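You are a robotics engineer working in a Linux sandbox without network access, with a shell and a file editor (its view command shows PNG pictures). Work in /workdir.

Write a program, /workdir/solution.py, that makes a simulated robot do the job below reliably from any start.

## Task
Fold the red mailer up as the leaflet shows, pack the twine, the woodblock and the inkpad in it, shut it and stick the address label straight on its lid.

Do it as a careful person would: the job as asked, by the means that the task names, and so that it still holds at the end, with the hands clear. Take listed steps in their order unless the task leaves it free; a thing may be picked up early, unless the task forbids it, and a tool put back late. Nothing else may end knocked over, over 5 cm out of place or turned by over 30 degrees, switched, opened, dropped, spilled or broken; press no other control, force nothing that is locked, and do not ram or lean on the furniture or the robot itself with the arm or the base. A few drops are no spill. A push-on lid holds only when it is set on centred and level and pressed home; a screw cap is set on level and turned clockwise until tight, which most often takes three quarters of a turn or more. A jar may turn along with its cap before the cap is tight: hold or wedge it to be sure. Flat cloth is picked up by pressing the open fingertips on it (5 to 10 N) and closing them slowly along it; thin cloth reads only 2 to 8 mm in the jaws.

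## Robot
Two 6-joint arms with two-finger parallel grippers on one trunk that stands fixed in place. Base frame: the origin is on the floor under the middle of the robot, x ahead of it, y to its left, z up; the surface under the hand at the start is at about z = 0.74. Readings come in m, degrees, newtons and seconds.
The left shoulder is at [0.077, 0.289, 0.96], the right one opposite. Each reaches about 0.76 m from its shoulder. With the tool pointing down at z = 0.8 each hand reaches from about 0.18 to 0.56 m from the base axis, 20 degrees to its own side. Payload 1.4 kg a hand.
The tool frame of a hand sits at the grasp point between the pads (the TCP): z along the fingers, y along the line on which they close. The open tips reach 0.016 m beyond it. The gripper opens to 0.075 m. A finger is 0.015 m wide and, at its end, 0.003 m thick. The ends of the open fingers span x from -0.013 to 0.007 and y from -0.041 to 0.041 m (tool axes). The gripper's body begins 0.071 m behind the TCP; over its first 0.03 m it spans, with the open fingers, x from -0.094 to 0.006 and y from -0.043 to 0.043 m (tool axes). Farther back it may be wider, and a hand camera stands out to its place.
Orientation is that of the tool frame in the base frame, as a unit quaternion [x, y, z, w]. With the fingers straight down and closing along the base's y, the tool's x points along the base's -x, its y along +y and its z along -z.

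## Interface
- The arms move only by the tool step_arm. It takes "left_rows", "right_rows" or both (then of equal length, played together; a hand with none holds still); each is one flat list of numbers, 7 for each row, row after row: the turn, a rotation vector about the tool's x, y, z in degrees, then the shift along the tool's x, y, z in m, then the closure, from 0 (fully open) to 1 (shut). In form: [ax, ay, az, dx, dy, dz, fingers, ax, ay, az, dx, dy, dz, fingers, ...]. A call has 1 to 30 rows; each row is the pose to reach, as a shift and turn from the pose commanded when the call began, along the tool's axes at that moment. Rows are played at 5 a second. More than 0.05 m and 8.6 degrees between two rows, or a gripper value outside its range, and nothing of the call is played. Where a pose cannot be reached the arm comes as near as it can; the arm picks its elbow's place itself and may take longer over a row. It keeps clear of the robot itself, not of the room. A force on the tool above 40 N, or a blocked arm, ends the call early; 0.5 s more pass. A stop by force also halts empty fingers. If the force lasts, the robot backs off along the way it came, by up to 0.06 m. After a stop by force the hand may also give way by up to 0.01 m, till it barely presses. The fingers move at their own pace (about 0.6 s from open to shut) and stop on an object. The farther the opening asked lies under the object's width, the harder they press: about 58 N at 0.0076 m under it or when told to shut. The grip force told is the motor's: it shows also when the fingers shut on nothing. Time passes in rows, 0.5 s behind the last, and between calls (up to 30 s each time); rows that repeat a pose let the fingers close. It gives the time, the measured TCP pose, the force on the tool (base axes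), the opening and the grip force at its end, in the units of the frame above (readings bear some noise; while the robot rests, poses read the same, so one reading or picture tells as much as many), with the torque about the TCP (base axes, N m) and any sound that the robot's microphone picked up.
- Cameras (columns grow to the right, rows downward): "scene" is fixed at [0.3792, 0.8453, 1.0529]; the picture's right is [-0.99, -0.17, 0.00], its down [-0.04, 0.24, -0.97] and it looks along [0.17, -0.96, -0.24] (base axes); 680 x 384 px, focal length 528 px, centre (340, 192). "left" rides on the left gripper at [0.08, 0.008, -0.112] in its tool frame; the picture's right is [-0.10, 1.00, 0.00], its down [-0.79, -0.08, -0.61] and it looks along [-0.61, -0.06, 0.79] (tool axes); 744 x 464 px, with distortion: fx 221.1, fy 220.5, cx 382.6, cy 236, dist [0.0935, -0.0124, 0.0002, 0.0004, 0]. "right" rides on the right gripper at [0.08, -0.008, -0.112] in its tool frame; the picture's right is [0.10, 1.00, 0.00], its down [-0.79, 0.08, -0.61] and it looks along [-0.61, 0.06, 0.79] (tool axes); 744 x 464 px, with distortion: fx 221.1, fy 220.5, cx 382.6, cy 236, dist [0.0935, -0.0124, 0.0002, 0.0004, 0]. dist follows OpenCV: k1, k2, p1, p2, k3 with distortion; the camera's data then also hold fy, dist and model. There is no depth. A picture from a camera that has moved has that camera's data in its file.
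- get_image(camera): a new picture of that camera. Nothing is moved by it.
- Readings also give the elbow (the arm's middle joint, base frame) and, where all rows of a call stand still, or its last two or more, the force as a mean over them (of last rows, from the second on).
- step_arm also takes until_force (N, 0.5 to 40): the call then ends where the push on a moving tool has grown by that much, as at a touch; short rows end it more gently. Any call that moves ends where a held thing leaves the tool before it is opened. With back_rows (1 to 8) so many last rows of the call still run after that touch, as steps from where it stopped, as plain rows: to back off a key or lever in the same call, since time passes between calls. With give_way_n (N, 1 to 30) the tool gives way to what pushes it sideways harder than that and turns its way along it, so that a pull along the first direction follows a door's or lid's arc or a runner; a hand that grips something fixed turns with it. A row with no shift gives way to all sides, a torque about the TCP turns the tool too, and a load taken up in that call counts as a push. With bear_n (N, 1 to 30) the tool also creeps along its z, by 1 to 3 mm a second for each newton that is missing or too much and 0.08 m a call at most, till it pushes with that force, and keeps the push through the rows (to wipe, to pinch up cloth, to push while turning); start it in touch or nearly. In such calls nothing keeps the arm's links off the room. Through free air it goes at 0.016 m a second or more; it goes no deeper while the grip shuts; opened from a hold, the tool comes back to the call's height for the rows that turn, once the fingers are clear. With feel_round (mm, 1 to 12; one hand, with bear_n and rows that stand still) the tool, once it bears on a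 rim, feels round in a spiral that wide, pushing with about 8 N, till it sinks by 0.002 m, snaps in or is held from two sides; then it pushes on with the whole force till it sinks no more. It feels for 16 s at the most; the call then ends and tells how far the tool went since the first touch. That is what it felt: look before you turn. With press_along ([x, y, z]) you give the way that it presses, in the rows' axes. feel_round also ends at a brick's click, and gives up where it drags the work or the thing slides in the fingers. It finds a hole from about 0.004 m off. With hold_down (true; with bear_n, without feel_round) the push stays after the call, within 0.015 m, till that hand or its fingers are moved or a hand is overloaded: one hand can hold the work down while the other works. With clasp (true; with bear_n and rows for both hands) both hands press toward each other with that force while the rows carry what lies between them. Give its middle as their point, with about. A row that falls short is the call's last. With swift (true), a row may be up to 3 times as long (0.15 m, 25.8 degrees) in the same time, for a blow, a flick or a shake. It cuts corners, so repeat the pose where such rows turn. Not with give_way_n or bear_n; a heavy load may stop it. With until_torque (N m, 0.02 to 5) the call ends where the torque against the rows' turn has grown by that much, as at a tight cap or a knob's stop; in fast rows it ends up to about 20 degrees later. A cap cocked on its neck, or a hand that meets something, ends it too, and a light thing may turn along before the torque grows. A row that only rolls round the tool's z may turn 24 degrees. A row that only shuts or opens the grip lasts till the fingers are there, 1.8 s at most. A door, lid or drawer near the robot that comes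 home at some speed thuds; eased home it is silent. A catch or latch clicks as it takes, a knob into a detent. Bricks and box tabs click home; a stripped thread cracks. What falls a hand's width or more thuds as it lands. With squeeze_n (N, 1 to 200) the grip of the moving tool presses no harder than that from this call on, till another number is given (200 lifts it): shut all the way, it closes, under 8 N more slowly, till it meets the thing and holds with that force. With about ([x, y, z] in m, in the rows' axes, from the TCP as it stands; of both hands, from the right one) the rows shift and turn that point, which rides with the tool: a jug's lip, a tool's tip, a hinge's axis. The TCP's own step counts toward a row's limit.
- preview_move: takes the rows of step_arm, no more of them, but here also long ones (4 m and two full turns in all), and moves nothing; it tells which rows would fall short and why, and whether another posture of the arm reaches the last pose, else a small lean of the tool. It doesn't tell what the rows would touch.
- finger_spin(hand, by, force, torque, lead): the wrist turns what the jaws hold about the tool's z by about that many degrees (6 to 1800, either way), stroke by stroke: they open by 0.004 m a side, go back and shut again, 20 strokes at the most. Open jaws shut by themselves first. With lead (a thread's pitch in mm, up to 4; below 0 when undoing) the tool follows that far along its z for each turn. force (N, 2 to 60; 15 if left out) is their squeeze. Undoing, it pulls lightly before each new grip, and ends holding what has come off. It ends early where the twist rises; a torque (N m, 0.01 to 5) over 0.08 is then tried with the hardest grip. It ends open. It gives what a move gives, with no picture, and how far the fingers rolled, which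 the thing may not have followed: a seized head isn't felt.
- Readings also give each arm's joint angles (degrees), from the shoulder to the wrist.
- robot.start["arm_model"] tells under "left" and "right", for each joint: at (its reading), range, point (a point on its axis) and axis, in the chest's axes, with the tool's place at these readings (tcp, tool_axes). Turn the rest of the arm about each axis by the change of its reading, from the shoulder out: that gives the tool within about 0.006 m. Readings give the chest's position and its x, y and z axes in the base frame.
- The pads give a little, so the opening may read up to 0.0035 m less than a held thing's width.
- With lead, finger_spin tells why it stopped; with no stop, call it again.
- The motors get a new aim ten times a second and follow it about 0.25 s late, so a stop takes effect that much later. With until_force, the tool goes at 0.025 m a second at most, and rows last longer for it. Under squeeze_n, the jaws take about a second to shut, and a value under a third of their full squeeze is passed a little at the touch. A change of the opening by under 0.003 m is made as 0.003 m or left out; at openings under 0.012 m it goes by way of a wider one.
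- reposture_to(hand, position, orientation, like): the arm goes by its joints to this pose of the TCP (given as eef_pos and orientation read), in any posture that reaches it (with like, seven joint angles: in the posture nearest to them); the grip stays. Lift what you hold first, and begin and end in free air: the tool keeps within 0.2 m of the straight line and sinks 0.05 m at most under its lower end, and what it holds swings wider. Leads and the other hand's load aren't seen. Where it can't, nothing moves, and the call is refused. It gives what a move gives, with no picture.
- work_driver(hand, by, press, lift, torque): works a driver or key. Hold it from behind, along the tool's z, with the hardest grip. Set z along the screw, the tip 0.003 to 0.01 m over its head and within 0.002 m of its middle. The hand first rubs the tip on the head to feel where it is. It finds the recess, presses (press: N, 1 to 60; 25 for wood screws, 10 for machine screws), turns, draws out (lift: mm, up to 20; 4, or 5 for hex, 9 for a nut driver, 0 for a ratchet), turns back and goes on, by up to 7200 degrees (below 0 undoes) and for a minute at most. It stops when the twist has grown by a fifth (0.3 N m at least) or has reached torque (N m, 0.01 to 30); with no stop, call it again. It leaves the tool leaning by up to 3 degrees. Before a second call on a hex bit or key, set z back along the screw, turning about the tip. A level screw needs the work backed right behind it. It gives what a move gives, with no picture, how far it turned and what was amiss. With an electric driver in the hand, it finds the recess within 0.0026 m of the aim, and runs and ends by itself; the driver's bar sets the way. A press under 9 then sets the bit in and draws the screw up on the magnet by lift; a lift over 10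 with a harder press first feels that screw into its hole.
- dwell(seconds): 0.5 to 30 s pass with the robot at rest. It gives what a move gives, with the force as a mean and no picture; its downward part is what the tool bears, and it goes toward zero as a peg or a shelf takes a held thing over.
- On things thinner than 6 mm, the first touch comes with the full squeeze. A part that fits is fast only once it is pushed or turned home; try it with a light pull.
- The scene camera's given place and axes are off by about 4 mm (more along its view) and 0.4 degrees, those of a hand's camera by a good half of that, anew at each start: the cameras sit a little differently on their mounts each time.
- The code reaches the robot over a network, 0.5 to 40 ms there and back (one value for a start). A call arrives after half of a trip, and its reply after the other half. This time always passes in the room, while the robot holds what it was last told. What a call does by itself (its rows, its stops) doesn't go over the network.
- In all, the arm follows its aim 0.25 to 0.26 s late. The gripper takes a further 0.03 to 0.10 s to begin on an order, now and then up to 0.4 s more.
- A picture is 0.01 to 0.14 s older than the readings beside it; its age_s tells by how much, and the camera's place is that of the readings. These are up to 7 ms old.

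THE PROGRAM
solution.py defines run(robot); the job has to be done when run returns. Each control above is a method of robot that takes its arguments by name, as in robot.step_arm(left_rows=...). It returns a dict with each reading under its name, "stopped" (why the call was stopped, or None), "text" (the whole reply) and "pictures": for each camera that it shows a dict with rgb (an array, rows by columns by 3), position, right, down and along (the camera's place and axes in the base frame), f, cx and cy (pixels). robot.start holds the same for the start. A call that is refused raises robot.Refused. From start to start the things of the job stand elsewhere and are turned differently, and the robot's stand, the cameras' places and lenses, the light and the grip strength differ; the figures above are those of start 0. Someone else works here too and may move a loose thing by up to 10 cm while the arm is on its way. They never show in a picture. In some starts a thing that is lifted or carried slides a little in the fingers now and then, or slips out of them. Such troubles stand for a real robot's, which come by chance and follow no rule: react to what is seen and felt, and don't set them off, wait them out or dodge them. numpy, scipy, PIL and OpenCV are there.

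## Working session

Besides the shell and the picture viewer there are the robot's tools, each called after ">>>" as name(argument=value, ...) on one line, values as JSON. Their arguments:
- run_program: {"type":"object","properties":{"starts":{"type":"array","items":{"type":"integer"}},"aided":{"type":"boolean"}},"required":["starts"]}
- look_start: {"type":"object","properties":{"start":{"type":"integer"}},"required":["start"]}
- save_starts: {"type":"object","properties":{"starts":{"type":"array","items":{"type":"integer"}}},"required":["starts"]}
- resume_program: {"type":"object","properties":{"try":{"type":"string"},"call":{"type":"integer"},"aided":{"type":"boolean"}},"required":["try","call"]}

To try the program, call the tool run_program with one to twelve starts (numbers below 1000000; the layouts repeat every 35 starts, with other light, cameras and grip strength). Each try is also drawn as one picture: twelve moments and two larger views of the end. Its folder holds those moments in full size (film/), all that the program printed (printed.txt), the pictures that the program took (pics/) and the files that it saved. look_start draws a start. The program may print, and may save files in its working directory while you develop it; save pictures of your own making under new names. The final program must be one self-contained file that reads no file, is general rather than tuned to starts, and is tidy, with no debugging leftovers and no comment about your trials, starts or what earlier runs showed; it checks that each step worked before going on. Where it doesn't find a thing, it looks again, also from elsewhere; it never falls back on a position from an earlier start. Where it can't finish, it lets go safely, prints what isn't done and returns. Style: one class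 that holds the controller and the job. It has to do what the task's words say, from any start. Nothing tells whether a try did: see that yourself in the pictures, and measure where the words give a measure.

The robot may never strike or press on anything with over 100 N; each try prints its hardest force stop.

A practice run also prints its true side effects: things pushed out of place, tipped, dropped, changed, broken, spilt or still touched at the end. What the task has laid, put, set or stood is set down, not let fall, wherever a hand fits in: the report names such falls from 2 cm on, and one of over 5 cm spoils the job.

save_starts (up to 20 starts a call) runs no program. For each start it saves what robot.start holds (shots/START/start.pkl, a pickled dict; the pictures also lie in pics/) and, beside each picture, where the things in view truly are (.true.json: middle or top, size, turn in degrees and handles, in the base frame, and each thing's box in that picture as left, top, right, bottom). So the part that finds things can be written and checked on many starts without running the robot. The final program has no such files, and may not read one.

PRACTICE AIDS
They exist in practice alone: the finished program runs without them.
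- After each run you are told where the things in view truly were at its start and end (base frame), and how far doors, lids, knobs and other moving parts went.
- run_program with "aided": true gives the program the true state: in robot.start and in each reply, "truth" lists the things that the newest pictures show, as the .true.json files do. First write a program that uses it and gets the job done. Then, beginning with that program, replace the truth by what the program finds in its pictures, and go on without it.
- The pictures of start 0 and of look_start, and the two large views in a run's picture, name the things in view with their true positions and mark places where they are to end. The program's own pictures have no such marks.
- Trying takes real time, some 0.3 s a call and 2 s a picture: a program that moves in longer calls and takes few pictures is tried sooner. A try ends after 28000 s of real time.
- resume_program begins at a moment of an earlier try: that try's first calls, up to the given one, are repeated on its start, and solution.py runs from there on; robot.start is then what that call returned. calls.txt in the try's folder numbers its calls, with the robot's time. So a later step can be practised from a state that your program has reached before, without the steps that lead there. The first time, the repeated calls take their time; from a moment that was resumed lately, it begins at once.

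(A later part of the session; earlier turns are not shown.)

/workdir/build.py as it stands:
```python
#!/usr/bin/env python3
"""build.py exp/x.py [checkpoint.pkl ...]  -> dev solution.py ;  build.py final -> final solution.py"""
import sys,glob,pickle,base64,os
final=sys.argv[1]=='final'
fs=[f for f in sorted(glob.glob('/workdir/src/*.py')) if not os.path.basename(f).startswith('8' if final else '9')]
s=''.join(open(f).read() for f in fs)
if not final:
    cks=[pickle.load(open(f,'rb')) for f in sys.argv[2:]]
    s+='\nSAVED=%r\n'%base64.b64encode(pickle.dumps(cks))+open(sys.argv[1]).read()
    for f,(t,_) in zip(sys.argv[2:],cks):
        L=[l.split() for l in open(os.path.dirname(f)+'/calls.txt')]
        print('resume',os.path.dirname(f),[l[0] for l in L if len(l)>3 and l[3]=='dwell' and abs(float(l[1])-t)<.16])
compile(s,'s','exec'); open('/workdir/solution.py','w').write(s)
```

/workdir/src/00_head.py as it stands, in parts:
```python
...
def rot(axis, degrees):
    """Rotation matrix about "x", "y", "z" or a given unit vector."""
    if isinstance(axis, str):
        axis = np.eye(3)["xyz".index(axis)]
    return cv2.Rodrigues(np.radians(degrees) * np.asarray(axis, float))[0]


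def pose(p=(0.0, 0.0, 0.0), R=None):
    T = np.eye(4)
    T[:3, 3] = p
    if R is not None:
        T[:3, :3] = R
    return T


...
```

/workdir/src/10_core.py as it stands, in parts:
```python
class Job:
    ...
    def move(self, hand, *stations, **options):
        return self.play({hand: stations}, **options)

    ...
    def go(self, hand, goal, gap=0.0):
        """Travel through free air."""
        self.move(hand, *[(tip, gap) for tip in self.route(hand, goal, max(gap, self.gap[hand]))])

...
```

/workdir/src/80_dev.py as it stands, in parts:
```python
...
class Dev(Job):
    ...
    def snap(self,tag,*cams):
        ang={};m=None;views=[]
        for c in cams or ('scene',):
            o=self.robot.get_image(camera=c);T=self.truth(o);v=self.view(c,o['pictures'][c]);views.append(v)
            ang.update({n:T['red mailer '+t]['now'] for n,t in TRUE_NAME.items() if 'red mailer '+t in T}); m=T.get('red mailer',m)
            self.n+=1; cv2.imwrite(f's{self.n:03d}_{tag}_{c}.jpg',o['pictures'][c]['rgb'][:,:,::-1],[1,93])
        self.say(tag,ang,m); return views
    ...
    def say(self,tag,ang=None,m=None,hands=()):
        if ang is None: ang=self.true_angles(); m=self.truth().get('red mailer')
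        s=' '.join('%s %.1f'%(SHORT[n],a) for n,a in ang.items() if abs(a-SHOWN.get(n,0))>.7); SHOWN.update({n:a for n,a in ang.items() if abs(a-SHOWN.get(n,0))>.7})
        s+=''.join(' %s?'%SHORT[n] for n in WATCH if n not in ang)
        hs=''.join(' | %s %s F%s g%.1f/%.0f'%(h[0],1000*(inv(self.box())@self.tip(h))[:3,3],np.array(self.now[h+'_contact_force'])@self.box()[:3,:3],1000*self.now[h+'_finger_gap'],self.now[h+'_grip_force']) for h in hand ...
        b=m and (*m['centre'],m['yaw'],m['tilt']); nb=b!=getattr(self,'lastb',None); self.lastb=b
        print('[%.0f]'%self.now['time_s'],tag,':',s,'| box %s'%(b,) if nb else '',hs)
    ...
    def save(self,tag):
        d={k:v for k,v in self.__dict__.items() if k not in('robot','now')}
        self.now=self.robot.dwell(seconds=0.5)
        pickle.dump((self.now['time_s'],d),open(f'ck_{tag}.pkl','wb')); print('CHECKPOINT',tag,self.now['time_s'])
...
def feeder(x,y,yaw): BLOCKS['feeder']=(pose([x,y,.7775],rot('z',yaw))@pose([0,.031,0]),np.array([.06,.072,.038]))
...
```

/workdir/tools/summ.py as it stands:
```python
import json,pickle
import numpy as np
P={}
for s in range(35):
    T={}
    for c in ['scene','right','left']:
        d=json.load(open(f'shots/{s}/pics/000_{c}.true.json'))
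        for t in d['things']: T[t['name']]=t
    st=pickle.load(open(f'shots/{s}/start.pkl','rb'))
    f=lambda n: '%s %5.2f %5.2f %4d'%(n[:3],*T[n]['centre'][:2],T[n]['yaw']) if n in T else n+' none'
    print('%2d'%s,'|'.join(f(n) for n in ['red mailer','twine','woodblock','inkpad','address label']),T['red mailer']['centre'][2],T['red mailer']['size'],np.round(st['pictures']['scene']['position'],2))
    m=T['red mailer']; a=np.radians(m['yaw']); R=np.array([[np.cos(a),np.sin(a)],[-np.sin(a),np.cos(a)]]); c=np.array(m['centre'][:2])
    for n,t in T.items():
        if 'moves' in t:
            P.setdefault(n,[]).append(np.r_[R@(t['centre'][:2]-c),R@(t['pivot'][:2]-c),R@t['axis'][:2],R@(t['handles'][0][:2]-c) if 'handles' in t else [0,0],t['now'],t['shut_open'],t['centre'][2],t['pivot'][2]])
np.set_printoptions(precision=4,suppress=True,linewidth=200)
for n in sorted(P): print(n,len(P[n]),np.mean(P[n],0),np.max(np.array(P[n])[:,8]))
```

```bash
cd /workdir && python3 tools/summ.py | cut -c1-170; cat > exp/e23.py <<'EOF'
TAIL=1
feeder(.517,-.427,-65)
def experiment(j):
    at=j.at; L,R='left','right'; j.mirror=1
    lab=pose([.517,-.427,.815],rot('z',-65))
    j.go(R,at([0,-70,25],180,0,-45,lab),.03); j.snap('a',R)
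    print([t for t in j.now['truth'] if 'label' in t['name']])
    j.move(R,at([0,-32,-3],180,0,-45,lab)@pose([0,-.008,0]),None,speed=.05); j.snap('b',R,'scene')
    j.save('near')
    j.move(R,(at([0,-30,1],180,0,-45,lab),0),None,None,None,speed=.05); j.say('grip',hands=[R]); j.snap('c',R,'scene')
    for y,z in ((-24,15),(-10,35),(10,60),(10,100)):
        j.move(R,at([0,y,z],180,0,-45,lab),None,speed=.04); j.say('peel',hands=[R]); j.snap('d',R,'scene')
        print([(t['centre'],t['yaw'],t['tilt']) for t in j.now['truth'] if t['name']=='address label'])
    j.save('label')
EOF
python3 build.py exp/e23.py runs/046_start18/ck_shut.pkl; python3 tools/dry.py 2>&1| cut -c1-200 | tail -5
```

```text
 0 red  0.47 -0.10  -37|twi  0.67  0.29   90|woo  0.41  0.23  170|ink  0.56  0.28  117|add  0.40 -0.37  -76 0.741 [0.176, 0.113, 0.003] [0.38 0.85 1.05]
 1 red  0.52 -0.02   70|twi  0.35  0.20 -174|woo  0.51  0.26  132|ink  0.31  0.29  155|add  0.38 -0.31 -119 0.741 [0.176, 0.113, 0.003] [0.21 0.87 1.15]
 2 red  0.36 -0.05  -87|twi  0.53  0.30   71|woo  0.65  0.16 -138|ink  0.42  0.22  -46|add  0.48 -0.29 -107 0.741 [0.176, 0.113, 0.003] [0.27 0.84 1.06]
 3 red  0.36 -0.12  -93|twi  0.27  0.15 -117|woo  0.40  0.21  101|ink  0.56  0.12   58|add  0.49 -0.40  -98 0.741 [0.176, 0.113, 0.003] [ 0.54 -0.95  1.07]
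 4 red  0.32 -0.04  -15|twi  0.48  0.33 -108|woo  0.35  0.34 -159|ink  0.57  0.11  -79|add  0.25 -0.39  -96 0.741 [0.176, 0.113, 0.003] [ 0.24 -1.02  1.1 ]
 5 red  0.47 -0.14  129|twi  0.43  0.23  -64|woo  0.54  0.14  140|ink  0.38  0.13  113|add  0.59 -0.44  -78 0.741 [0.176, 0.113, 0.003] [-0.23 -1.12  1.12]
 6 red  0.38 -0.02  124|twi  0.59  0.32  -79|woo  0.35  0.27   63|ink  0.46  0.26 -124|add  0.30 -0.33 -124 0.741 [0.176, 0.113, 0.003] [-0.09 -1.1   1.38]
 7 red  0.52 -0.20   38|twi  0.71  0.09  -27|woo  0.55  0.24   62|ink  0.65  0.21   66|add  0.68 -0.42 -129 0.741 [0.176, 0.113, 0.003] [-0.   -0.77  1.06]
 8 red  0.47 -0.07 -114|twi  0.41  0.15  -34|woo  0.57  0.28 -128|ink  0.77  0.21  106|add  0.65 -0.36  -66 0.741 [0.176, 0.113, 0.003] [ 0.32 -0.83  1.23]
 9 red  0.55 -0.07  115|twi  0.73  0.19  -88|woo  0.60  0.17   47|ink  0.40  0.17  -62|add  0.44 -0.44 -129 0.741 [0.176, 0.113, 0.003] [-0.01 -0.79  1.22]
10 red  0.48 -0.07 -125|twi  0.46  0.28   -7|woo  0.43  0.14  -48|ink  0.56  0.20   75|add  0.40 -0.32 -127 0.741 [0.176, 0.113, 0.003] [-0.14 -1.01  1.3 ]
11 red  0.48 -0.04  -52|twi  0.27  0.21  -70|woo  0.45  0.23  -10|ink  0.25  0.02   88|add  0.50 -0.40 -128 0.741 [0.176, 0.113, 0.003] [0.03 0.74 1.2 ]
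12 red  0.38 -0.04  157|twi  0.50  0.13 -179|woo  0.33  0.23    2|ink  0.48  0.21  -24|add  0.51 -0.40 -116 0.741 [0.176, 0.113, 0.003] [0.13 1.04 1.14]
13 red  0.29 -0.14 -119|twi  0.54 -0.02 -108|woo  0.37  0.11   52|ink  0.44  0.08  -92|add  0.35 -0.44 -123 0.741 [0.176, 0.113, 0.003] [0.27 0.95 1.24]
14 red  0.48 -0.16  -60|twi  0.35  0.14   -9|woo  0.58  0.11  179|ink  0.51  0.10  143|add  0.41 -0.54  -88 0.741 [0.176, 0.113, 0.003] [-0.03 -0.93  1.22]
15 red  0.33 -0.11  -71|twi  0.54  0.23    7|woo  0.22  0.21  -35|ink  0.41  0.17 -168|add  0.36 -0.44  -98 0.741 [0.176, 0.113, 0.003] [ 0.32 -1.01  1.07]
16 red  0.42 -0.11 -118|twi  0.29  0.22   23|woo  0.37  0.16  -63|ink  0.47  0.18 -129|add  0.56 -0.45  -78 0.741 [0.176, 0.113, 0.003] [ 0.2  -0.93  1.18]
17 red  0.49 -0.11  107|twi  0.34  0.07  -17|woo  0.42  0.19  118|ink  0.58  0.11 -151|add  0.43 -0.41 -119 0.741 [0.176, 0.113, 0.003] [ 0.24 -0.86  1.22]
18 red  0.41 -0.10   -5|twi  0.26  0.17  -22|woo  0.31  0.25   77|ink  0.53  0.23  -88|add  0.52 -0.43  -65 0.741 [0.176, 0.113, 0.003] [ 0.11 -0.91  1.22]
19 red  0.28 -0.03  -83|twi  0.47  0.23   43|woo  0.22  0.26  157|ink  0.59  0.17  124|add  0.44 -0.32  -82 0.741 [0.176, 0.113, 0.003] [0.33 0.8  1.11]
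20 red  0.34 -0.21  -93|twi  0.48  0.13 -164|woo  0.26  0.13  -42|ink  0.42  0.07  165|add  0.24 -0.47 -110 0.741 [0.176, 0.113, 0.003] [ 0.09 -1.03  1.08]
21 red  0.37 -0.09   70|twi  0.55  0.15 -103|woo  0.33  0.17   78|ink  0.58  0.23  177|add  0.52 -0.39  -55 0.741 [0.176, 0.113, 0.003] [0.27 0.93 1.07]
22 red  0.47 -0.12   -4|twi  0.61  0.22    1|woo  0.33  0.16  -15|ink  0.36  0.24   68|add  0.46 -0.44  -90 0.741 [0.176, 0.113, 0.003] [-0.01  0.66  1.21]
23 red  0.37 -0.07 -170|twi  0.34  0.20  -93|woo  0.48  0.18  -18|ink  0.45  0.29  175|add  0.44 -0.41  -72 0.741 [0.176, 0.113, 0.003] [0.04 0.93 1.08]
24 red  0.41  0.14 -126|twi  0.35  0.36 -175|woo  0.44  0.34   27|ink  0.65  0.29  146|add  0.33 -0.22 -119 0.741 [0.176, 0.113, 0.003] [-0.04  0.77  1.27]
25 red  0.44  0.00 -109|twi  0.38  0.25 -106|woo  0.51  0.27    9|ink  0.49  0.34  -96|add  0.41 -0.37  -74 0.741 [0.176, 0.113, 0.003] [ 0.2  -0.81  1.31]
26 red  0.42  0.08  -61|twi  0.22  0.31  142|woo  0.43  0.37   90|ink  0.43  0.29  -20|add  0.51 -0.26  -63 0.741 [0.176, 0.113, 0.003] [ 0.14 -1.17  1.13]
27 red  0.38  0.08 -177|twi  0.58  0.36  -31|woo  0.51  0.27   25|ink  0.39  0.37   90|add  0.35 -0.31  -83 0.741 [0.176, 0.113, 0.003] [-0.03  0.76  1.21]
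28 red  0.44 -0.16  -82|twi  0.63  0.04  131|woo  0.48  0.13  166|ink  0.36  0.18 -108|add  0.54 -0.39 -119 0.741 [0.176, 0.113, 0.003] [ 0.23 -0.94  1.29]
29 red  0.41  0.03  -65|twi  0.32  0.32 -155|woo  0.56  0.35 -114|ink  0.40  0.29 -105|add  0.40 -0.34  -68 0.741 [0.176, 0.113, 0.003] [0.18 0.87 1.12]
30 red  0.47 -0.10  160|twi  0.61  0.22  -46|woo  0.30  0.09 -105|ink  0.46  0.08  -74|add  0.60 -0.32  -93 0.741 [0.176, 0.113, 0.003] [ 0.   -1.08  1.29]
31 red  0.37 -0.04 -108|twi  0.28  0.30  108|woo  0.55  0.12  161|ink  0.64  0.29  -36|add  0.45 -0.35  -50 0.741 [0.176, 0.113, 0.003] [ 0.2  -0.86  1.09]
32 red  0.44 -0.08  -82|twi  0.58  0.24 -139|woo  0.38  0.23  100|ink  0.50  0.16 -128|add  0.56 -0.47  -79 0.741 [0.176, 0.113, 0.003] [0.51 1.28 1.31]
33 red  0.28 -0.24 -103|twi  0.42  0.03   81|woo  0.30  0.05   85|ink  0.48 -0.09 -172|add  0.08 -0.59 -140 0.741 [0.176, 0.113, 0.003] [0.56 0.72 1.14]
34 red  0.52 -0.22  -36|twi  0.47  0.08 -114|woo  0.34  0.05   92|ink  0.40  0.14 -178|add  0.32 -0.52  -77 0.741 [0.176, 0.113, 0.003] [-0.05 -0.95  1.12]
red mailer back wall 33 [-0.0002  0.0856 -0.0002  0.0564  1.0006  0.0014  0.      0.      0.     90.      0.      0.741   0.741 ] -0.0
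red mailer front wall 23 [ 0.     -0.0852 -0.     -0.0566 -1.0003 -0.0021  0.      0.      0.     90.      0.      0.741   0.741 ] 0.0
red mailer left back ear 21 [-0.1102  0.0838 -0.0851  0.0859 -0.002   1.001  -0.1297  0.0799  0.     90.      0.      0.741   0.741 ] 0.0
red mailer left front ear 23 [-0.1096 -0.0845 -0.0848 -0.0864 -0.0028  1.0005 -0.1292 -0.0806  0.     90.      0.      0.741   0.741 ] -0.0
red mailer left inner wall 17 [-0.1818 -0.0005 -0.1532 -0.0004 -0.0019  1.001  -0.2024 -0.0004  0.     90.      0.      0.741   0.741 ] 0.0
red mailer left lid wing 16 [-0.0985  0.17   -0.0773  0.1676 -0.0016  1.0011 -0.1183  0.1818  0.     90.      0.      0.741   0.741 ] 0.0
red mailer left outer wall 28 [-0.1176 -0.0004 -0.0884 -0.0002 -0.0026  1.0005  0.      0.      0.     90.      0.      0.741   0.741 ] -0.0
red mailer left wall top 20 [-0.15   -0.0004 -0.1463 -0.0004 -0.0019  1.0006  0.      0.      0.     90.      0.      0.741   0.741 ] 0.0
red mailer lid 16 [-0.0004  0.1694 -0.0004  0.1142  1.0015  0.0014  0.      0.      0.     90.      0.      0.741   0.741 ] -0.0
red mailer right back ear 22 [ 0.1096  0.0843  0.0846  0.0863  0.001  -1.0004  0.1291  0.0804  0.     90.      0.      0.741   0.741 ] 0.0
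red mailer right front ear 23 [ 0.1097 -0.0841  0.0849 -0.0862  0.0009 -1.0001  0.1293 -0.0802  0.     90.      0.      0.741   0.741 ] -0.0
red mailer right inner wall 18 [ 0.1814  0.0003  0.1529  0.0003  0.0009 -1.0002  0.2024  0.0003  0.     90.      0.      0.741   0.741 ] 0.0
red mailer right lid wing 18 [ 0.0979  0.1704  0.0767  0.1678  0.0011 -1.001   0.1176  0.1822  0.     90.      0.      0.741   0.741 ] 0.0
red mailer right outer wall 27 [ 0.1173  0.0001  0.0881 -0.      0.0011 -1.0002  0.      0.      0.     90.      0.      0.741   0.741 ] -0.0
red mailer right wall top 24 [ 0.1497  0.0002  0.1462  0.0002  0.001  -1.0004  0.      0.      0.     90.      0.      0.741   0.741 ] 0.0
red mailer tuck flap 12 [-0.0004  0.2494 -0.0005  0.2241  1.0015  0.0017 -0.0004  0.2672  0.     90.      0.      0.741   0.741 ] -0.0
resume runs/046_start18 ['290']
    ~~~~~~~~~~~~~~~^^^
  File "/workdir/solution.py", line 794, in experiment
    print([t for t in j.now['truth'] if 'label' in t['name']])
                      ~~~~~^^^^^^^^^
KeyError: 'truth'
```

```bash
cd /workdir && ls && ls src exp tools && wc -l src/*.py && cat build.py last.sh
```

```text
L
build.py
exp
last.sh
pics
runs
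shots
solution.py
src
start0
tools
view
exp:
cal_part.py
calib.py
e1.py
e10.py
e11.py
e12.py
e13.py
e14.py
e15.py
e16.py
e17.py
e18.py
e19.py
e2.py
e20.py
e21.py
e22.py
e23.py
e3.py
e4.py
e5.py
e6.py
e7.py
e8.py
e9.py
fit2.pkl
fit25.pkl
fit29.pkl
fit3.pkl

src:
00_head.py
01_model.py
02_state.py
10_core.py
30_fold.py
80_dev.py
81_cal.py

tools:
armfit.py
common.py
dry.py
fit0.py
kin.py
lib.py
opt.py
outl.py
sheet.py
stiff.py
summ.py
  159 src/00_head.py
  146 src/01_model.py
   31 src/02_state.py
  266 src/10_core.py
  101 src/30_fold.py
   70 src/80_dev.py
   12 src/81_cal.py
  785 total
#!/usr/bin/env python3
"""build.py exp/x.py [checkpoint.pkl ...]  -> dev solution.py ;  build.py final -> final solution.py"""
import sys,glob,pickle,base64,os
final=sys.argv[1]=='final'
fs=[f for f in sorted(glob.glob('/workdir/src/*.py')) if not os.path.basename(f).startswith('8' if final else '9')]
s=''.join(open(f).read() for f in fs)
if not final:
    cks=[pickle.load(open(f,'rb')) for f in sys.argv[2:]]
    s+='\nSAVED=%r\n'%base64.b64encode(pickle.dumps(cks))+open(sys.argv[1]).read()
    for f,(t,_) in zip(sys.argv[2:],cks):
        L=[l.split() for l in open(os.path.dirname(f)+'/calls.txt')]
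        print('resume',os.path.dirname(f),[l[0] for l in L if len(l)>3 and l[3]=='dwell' and abs(float(l[1])-t)<.16])
compile(s,'s','exec'); open('/workdir/solution.py','w').write(s)
#!/bin/bash
cd /workdir; R=$(ls -d runs/* | sort | tail -1); rm -f L; ln -s $R L; echo $R; cat $R/log.txt | sed 's/  */ /g'
```

```bash
cd /workdir && cat src/00_head.py src/01_model.py src/02_state.py
```

```text
import cv2
import numpy as np
from scipy.optimize import least_squares
from scipy.spatial.transform import Rotation

HANDS = ("left", "right")
SIDE = {"left": 1.0, "right": -1.0}
OTHER = {"left": "right", "right": "left"}
DOWN = np.diag([-1.0, 1.0, -1.0])
UP = np.array([0.0, 0.0, 1.0])
TABLE = 0.74
OPEN = 0.075
TIP = np.array([0.0, 0.0, 0.0155])

# Arm: joint ranges (degrees), joint stiffness (N m a degree) and link lengths (m).
Q_LOW = np.array([-148.0, -88.0, 2.0, -88.0, 2.0, -118.0])
Q_HIGH = np.array([173.0, 118.0, 175.0, 88.0, 178.0, 118.0])
STIFFNESS = np.radians([250.0, 330.0, 270.0, 20.0, 18.0, 12.0])
JOINT_LEVER = np.array([0.45, 0.4, 0.4, 0.25, 0.2, 0.2])
SHOULDER, UPPER, FORE, FORE_OFF, WRIST, HAND, HAND_OFF = 0.0202, 0.264, 0.2448, 0.06, 0.0735, 0.1668, 0.044


def rot(axis, degrees):
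    """Rotation matrix about "x", "y", "z" or a given unit vector."""
    if isinstance(axis, str):
        axis = np.eye(3)["xyz".index(axis)]
    return cv2.Rodrigues(np.radians(degrees) * np.asarray(axis, float))[0]


def pose(p=(0.0, 0.0, 0.0), R=None):
    T = np.eye(4)
    T[:3, 3] = p
    if R is not None:
        T[:3, :3] = R
    return T


def inv(T):
    return pose(-T[:3, :3].T @ T[:3, 3], T[:3, :3].T)


def apply(T, points):
    return np.asarray(points, float) @ T[:3, :3].T + T[:3, 3]


def raised(T, height):
    return pose(height * UP) @ T


def cos_sin(degrees):
    return np.array([np.cos(np.radians(degrees)), np.sin(np.radians(degrees))])


def turn_of(R):
    """Rotation vector in degrees."""
    return Rotation.from_matrix(R[:3, :3]).as_rotvec(degrees=True)


def turned(vector):
    """Rotation matrix of a rotation vector in degrees."""
    return cv2.Rodrigues(np.radians(np.asarray(vector, float)))[0]


def unit(v):
    v = np.asarray(v, float)
    return v / np.linalg.norm(v, axis=-1, keepdims=True)


def wrap(degrees, period=360.0):
    return (degrees + period / 2) % period - period / 2


def blend(A, B, t):
    return pose(A[:3, 3] + t * (B[:3, 3] - A[:3, 3]), A[:3, :3] @ turned(t * turn_of(inv(A) @ B)))


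def arm_base(hand):
    return np.array([0.06, 0.3 * SIDE[hand], 0.96])


def arm_chain(hand, q):
    """Points on the six joint axes, the axes, and the tool's pose."""
    s = SIDE[hand]
    R = rot("z", -s * q[0])
    points, axes = [arm_base(hand)], [-s * UP]
    for link, angle in (([SHOULDER, 0, 0], q[1]), ([0, 0, UPPER], q[2]), ([-FORE_OFF, 0, FORE], q[3])):
        points.append(points[-1] + R @ link)
        axes.append(R[:, 1])
        R = R @ rot("y", angle)
    points += [points[-1] + WRIST * R[:, 2]] * 2
    axes.append(-s * R[:, 0])
    R = R @ rot("x", -s * (q[4] - 90))
    axes.append(-s * R[:, 2])
    R = R @ rot("z", -s * q[5])
    return np.array(points), np.array(axes), pose(points[-1] + R @ [HAND_OFF, 0, HAND], R)


def arm_angles(hand, T):
    """Joint angles for a tool pose, and how many degrees they stay inside their ranges."""
    s = SIDE[hand]
    wrist = apply(T, [-HAND_OFF, 0, -HAND]) - arm_base(hand)
    heading = np.degrees(np.arctan2(wrist[1], wrist[0]))
    R = rot("z", -heading) @ T[:3, :3]
    pitch = np.degrees(np.arctan2(R[0, 2], R[2, 2])) % 360
    swing = np.degrees(np.arcsin(np.clip(-R[1, 2], -1, 1)))
    roll = np.degrees(np.arctan2(R[1, 0], R[1, 1]))
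    out = np.hypot(*wrist[:2]) - SHOULDER - WRIST * np.sin(np.radians(pitch))
    up = wrist[2] - WRIST * np.cos(np.radians(pitch))
    fore = np.hypot(FORE, FORE_OFF)
    cosine = (out ** 2 + up ** 2 - UPPER ** 2 - fore ** 2) / (2 * UPPER * fore)
    bend = np.arccos(np.clip(cosine, -1, 1))
    lift = np.degrees(np.arctan2(out, up) - np.arctan2(fore * np.sin(bend), UPPER + fore * np.cos(bend)))
    elbow = np.degrees(bend + np.arctan2(FORE_OFF, FORE))
    q = np.array([-s * heading, lift, elbow, pitch - lift - elbow, 90 - s * swing, -s * roll])
    margin = min((q - Q_LOW).min(), (Q_HIGH - q).min(), np.degrees(bend) - 12 - 100 * max(cosine - 1, 0))
    return q, margin


def hand_axes(heading, lean=0.0, tilt=0.0):
    """Tool orientation. The gripper's bulge faces the heading; lean swings the fingertips toward the heading,
    tilt swings them to its left."""
    return rot("z", heading) @ rot("x", tilt) @ rot("y", -lean) @ DOWN


def hand_balls(gap):
    """Balls (x, y, z, radius in tool axes) that cover fingers, gripper body and camera."""
    balls = [(x, side * (gap * 500 + r / 2), z, r) for side in (-1, 1) for x, z, r in
             ((0, 8, 7), (-5, -8, 11), (-5, -28, 13), (-24, -28, 13), (-6, -54, 17), (-30, -54, 17), (-55, -56, 16),
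              (-80, -64, 16))]
    balls += [(x, y, -80, 17) for x in (-8, -32, -56, -80) for y in (-29, 0, 29)]
    balls += [(-44, 0, z, 32) for z in (-105, -135, -165, -195)] + [(-85, 0, -100, 20)]
    balls += [(x, 0, -122, 10) for x in (0, 20, 40, 60)] + [(86, 0, -121, 22)]
    return np.array(balls) / 1000


def arm_balls(hand, tip, gap):
    """Balls that cover a hand with its fingertips at a pose, its wrist and its forearm."""
    tool = tip @ pose(-TIP)
    points, axes, _ = arm_chain(hand, arm_angles(hand, tool)[0])
    balls = hand_balls(gap)
    out = SIDE[hand] * axes[4]
    wrist = [(*(points[4] + 0.06 * out), 0.038), (*((points[3] + points[4]) / 2 + 0.04 * out), 0.035)]
    wrist += [(*(points[3] + t * (points[2] - points[3])), 0.042) for t in (0, 0.2, 0.4, 0.6)]
    return np.r_[np.c_[apply(tool, balls[:, :3]), balls[:, 3]], wrist]


def block_gap(balls, frame, half):
    """Distance from each ball to a block with the given half sizes."""
    beyond = np.abs(apply(inv(frame), balls[..., :3])) - half
    return np.linalg.norm(beyond.clip(0), axis=-1) + beyond.max(-1).clip(None, 0) - balls[..., 3]


def ball_gap(a, b):
    return (np.linalg.norm(a[..., None, :3] - b[:, :3], axis=-1) - b[:, 3]).min(-1) - a[..., 3]


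TRUNK = (pose([0.055, 0, 0.848]), np.array([0.115, 0.5, 0.033]))


CARD = 0.003


def mailer_panels():
    """The flat blank in mm (x to the right, y toward the lid): parent, a point on the crease, its axis, outline."""
    def both(half):
        return half + [(-x, y) for x, y in half[::-1]]

    ear = [(85, 59), (135, 60), (137.1, 63), (137.1, 96.5), (112.5, 110.4), (85, 112.2)]
    panels = {
        "base": (None, (0, 0), (1, 0), both([(88, -56.5), (88, 56.5)])),
        "front": ("base", (0, -56.5), (-1, 0), both([(85, -114), (85, -56.5)])),
        "back": ("base", (0, 56.5), (1, 0), both([(85, 56.5), (85, 114)])),
        "lid": ("back", (0, 114), (1, 0), both([(77, 114), (77, 224)])),
        "tuck": ("lid", (0, 224), (1, 0), both([(72, 224), (72, 255), (69.5, 265), (62, 272.3), (52, 275)])),
    }
    sided = {
        "front ear": ("front", 84.8, [(x, -y) for x, y in ear[::-1]]),
        "back ear": ("back", 84.8, ear),
        "outer": ("base", 88.2, [(88, -57.8), (146.2, -57.8), (146.2, 57.8), (88, 57.8)]),
        "top": ("{} outer", 146.2, [(146.2, -53.5), (153, -53.5), (153, 53.5), (146.2, 53.5)]),
        "inner": ("{} top", 153, [(153, -53.5), (209, -50.5), (209, 50.5), (153, 53.5)]),
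        "wing": ("lid", 77, [(77, 116.5), (90, 121), (100, 128.2), (110, 139.2), (118, 150.5), (125.9, 164.5),
                             (125.9, 200.5), (77, 217.5)]),
    }
    for side, s in (("left", -1), ("right", 1)):
        for name, (parent, x, outline) in sided.items():
            panels[f"{side} {name}"] = (parent.format(side), (s * x, 0), (0, -s),
                                        [(s * u, v) for u, v in outline[::s]])
    return {name: (parent, np.array([*at, 0]) / 1000, np.array([*axis, 0.0]), np.array(outline) / 1000)
            for name, (parent, at, axis, outline) in panels.items()}


PANELS = mailer_panels()
CREASES = list(PANELS)[1:]


def lineage(name):
    """A panel and the panels that carry it, without the base."""
    return [] if name == "base" else [name] + lineage(PANELS[name][0])


def panel_frames(box, angles):
    """For each panel, the pose that takes flat blank coordinates to the room."""
    frames = {"base": box}
    for name in CREASES:
        parent, at, axis, _ = PANELS[name]
        R = rot(axis, angles.get(name, 0.0))
        frames[name] = frames[parent] @ pose(at - R @ at, R)
    return frames


def outline_normals(outline):
    step = np.roll(outline, -1, 0) - outline
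    return unit(np.c_[step[:, 1], -step[:, 0]])


def beyond_outline(outline, points):
    """How far plane points lie outside a convex outline (below 0: inside)."""
    normals = outline_normals(outline)
    return (points[..., :2] @ normals.T - (outline * normals).sum(1)).max(-1)


def panel_gap(balls, name, frame):
    local = apply(inv(frame), balls[..., :3])
    return np.hypot(beyond_outline(PANELS[name][3], local).clip(0), local[..., 2]) - balls[..., 3] - CARD / 2


def edge_samples(spacing=0.005):
    """Points along the panels' edges: panel, place, outward normal, whether the edge is a cut one."""
    samples = []
    for name, (_, _, _, outline) in PANELS.items():
        for a, b, n in zip(outline, np.roll(outline, -1, 0), outline_normals(outline)):
            count = int(np.linalg.norm(b - a) / spacing)
            for t in (np.arange(count) + 0.5) / max(count, 1):
                p = a + t * (b - a)
                notch = name == "front" and abs(p[0]) < 0.013 and n[1] < -0.9
                tab = abs(p[0]) > 0.2085 and 0.016 < abs(p[1]) < 0.044
                joined = any(beyond_outline(PANELS[o][3], p + 0.0008 * n) < 0 for o in PANELS if o != name)
                if not (notch or tab):
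                    samples.append((name, [*p, 0], [*n, 0], not joined))
    return [np.array(column) for column in zip(*samples)]


EDGE_PANEL, EDGE_POINT, EDGE_NORMAL, EDGE_CUT = edge_samples()


def first_hit(frames, eye, points):
    """Along the rays from the eye through points: the nearest panel's index and its distance (1 at the point)."""
    nearest, index = np.full(points.shape[:-1], np.inf), np.full(points.shape[:-1], -1)
    for i, (name, T) in enumerate(frames.items()):
        start, way = apply(inv(T), eye), (points - eye) @ T[:3, :3]
        for face in (-CARD / 2, CARD / 2):
            t = (face - start[2]) / np.where(np.abs(way[..., 2]) < 1e-9, 1e-9, way[..., 2])
            hit = (t > 0) & (t < nearest) & (beyond_outline(PANELS[name][3], start + t[..., None] * way) < 1e-4)
            nearest[hit], index[hit] = t[hit], i
    return index, nearest


def project(view, points):
    """Pixels of room points; NaN for points that the camera cannot see."""
    local = apply(inv(view["pose"]), points)
    flat = local[..., :2] / np.where(local[..., 2:] > 0.01, local[..., 2:], np.nan)
    r2 = (flat ** 2).sum(-1, keepdims=True)
    k1, k2, p1, p2, k3 = view["dist"]
    gain = np.where(r2 < 4.5, 1 + r2 * (k1 + r2 * (k2 + r2 * k3)), np.nan)
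    skew = np.array([p2, p1])
    return (flat * (gain + 2 * (flat @ skew)[..., None]) + r2 * skew) * view["focal"] + view["centre"]


def rays(view, pixels):
    K = np.array([[view["focal"][0], 0, view["centre"][0]], [0, view["focal"][1], view["centre"][1]], [0, 0, 1]])
    pixels = np.asarray(pixels, float)
    flat = cv2.undistortPointsIter(pixels.reshape(-1, 1, 2), K, view["dist"], None, None, (3, 30, 1e-6))[:, 0]
    return (np.c_[flat, np.ones(len(flat))] @ view["pose"][:3, :3].T).reshape(*pixels.shape[:-1], 3)


def on_level(view, pixels, z):
    """Where the rays through pixels meet the level plane at height z."""
    eye, way = view["pose"][:3, 3], rays(view, pixels)
    return eye + way * (z - eye[2]) / np.minimum(way[..., 2:], -1e-3)


def sample(image, pixels):
    """Image values at pixels given as a 2-D grid; 0 outside the picture."""
    pixels = np.nan_to_num(pixels, nan=-9).clip(-9, 9999).astype(np.float32)
    return cv2.remap(image, pixels[..., 0], pixels[..., 1], cv2.INTER_LINEAR)


def make_view(picture):
    rgb = cv2.GaussianBlur(picture["rgb"].astype(np.float32), (0, 0), 0.6)
    R = Rotation.from_matrix(np.c_[picture["right"], picture["down"], picture["along"]]).as_matrix()
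    return {"rgb": rgb, "pose": pose(picture["position"], R), "centre": np.array([picture["cx"], picture["cy"]]) - 0.5,
            "focal": np.array([picture["f"], picture.get("fy", picture["f"])]),
            "dist": np.asarray(picture.get("dist", np.zeros(5)), float)}


def redness(rgb):
    """About 0.45 on the card and under 0.2 on wood, paper and the robot."""
    return (rgb[..., 0] - rgb[..., 1]) / (rgb[..., 0] + rgb[..., 1] + 12)


def is_card(rgb):
    return (redness(rgb) > 0.27) & (rgb[..., 2] > 0.66 * rgb[..., 1] - 4)


# The estimate: errors of each arm, of the scene camera, the mailer's pose and its creases (degrees and mm).
# An arm has joint offsets, camera turn and shift, base turn and shift, shoulder length and joint sag.
ARM_SPREAD = np.array([1, 1, 1, 3, 3, 3] + [0.25] * 3 + [2.5] * 3 + [0.4, 0.6, 0.01] + [9, 4, 4] + [2] + [0.05, 0.1, 0.2])
ARM_USUAL = np.array([0] * 12 + [0, -0.8, 0] + [0] * 4 + [0.05, 0.05, 0.42])
PART = {"left": slice(0, 22), "right": slice(22, 44), "scene": slice(44, 50), "box": slice(50, 56)}
CREASE_AT = {name: 56 + i for i, name in enumerate(CREASES)}
LINK_MASS = np.array([1.3, 0.9, 0.45, 0.4, 0.7])


def camera_mount(hand):
    s = SIDE[hand]
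    axes = np.array([[-0.0975 * s, 0.9952, 0], [-0.787, -0.0771 * s, -0.6121], [-0.6092, -0.0597 * s, 0.7908]])
    return pose([0.0795, 0.0078 * s, -0.112], Rotation.from_matrix(axes.T).as_matrix())


def true_tool(hand, errors, q):
    """Where the tool really is when the motors read the angles q."""
    points, axes, T = arm_chain(hand, q)
    centres = np.r_[(points[1:5] + points[2:6]) / 2, [apply(T, [-HAND_OFF, 0, -0.09])]]
    q = q + errors[:6]
    for j in (1, 2, 3):
        lever = LINK_MASS[j - 1:] @ (centres[j - 1:] - points[j])
        q[j] += errors[18 + j] * 9.81 * (lever[0] * axes[j, 1] - lever[1] * axes[j, 0])
    shift = (errors[15:18] + errors[18] * unit(points[1] - points[0])) / 1000
    return pose(points[0] + shift, turned(errors[12:15])) @ pose(-points[0]) @ arm_chain(hand, q)[2]


class Trouble(Exception):
    """A step of the job could not be done."""
```

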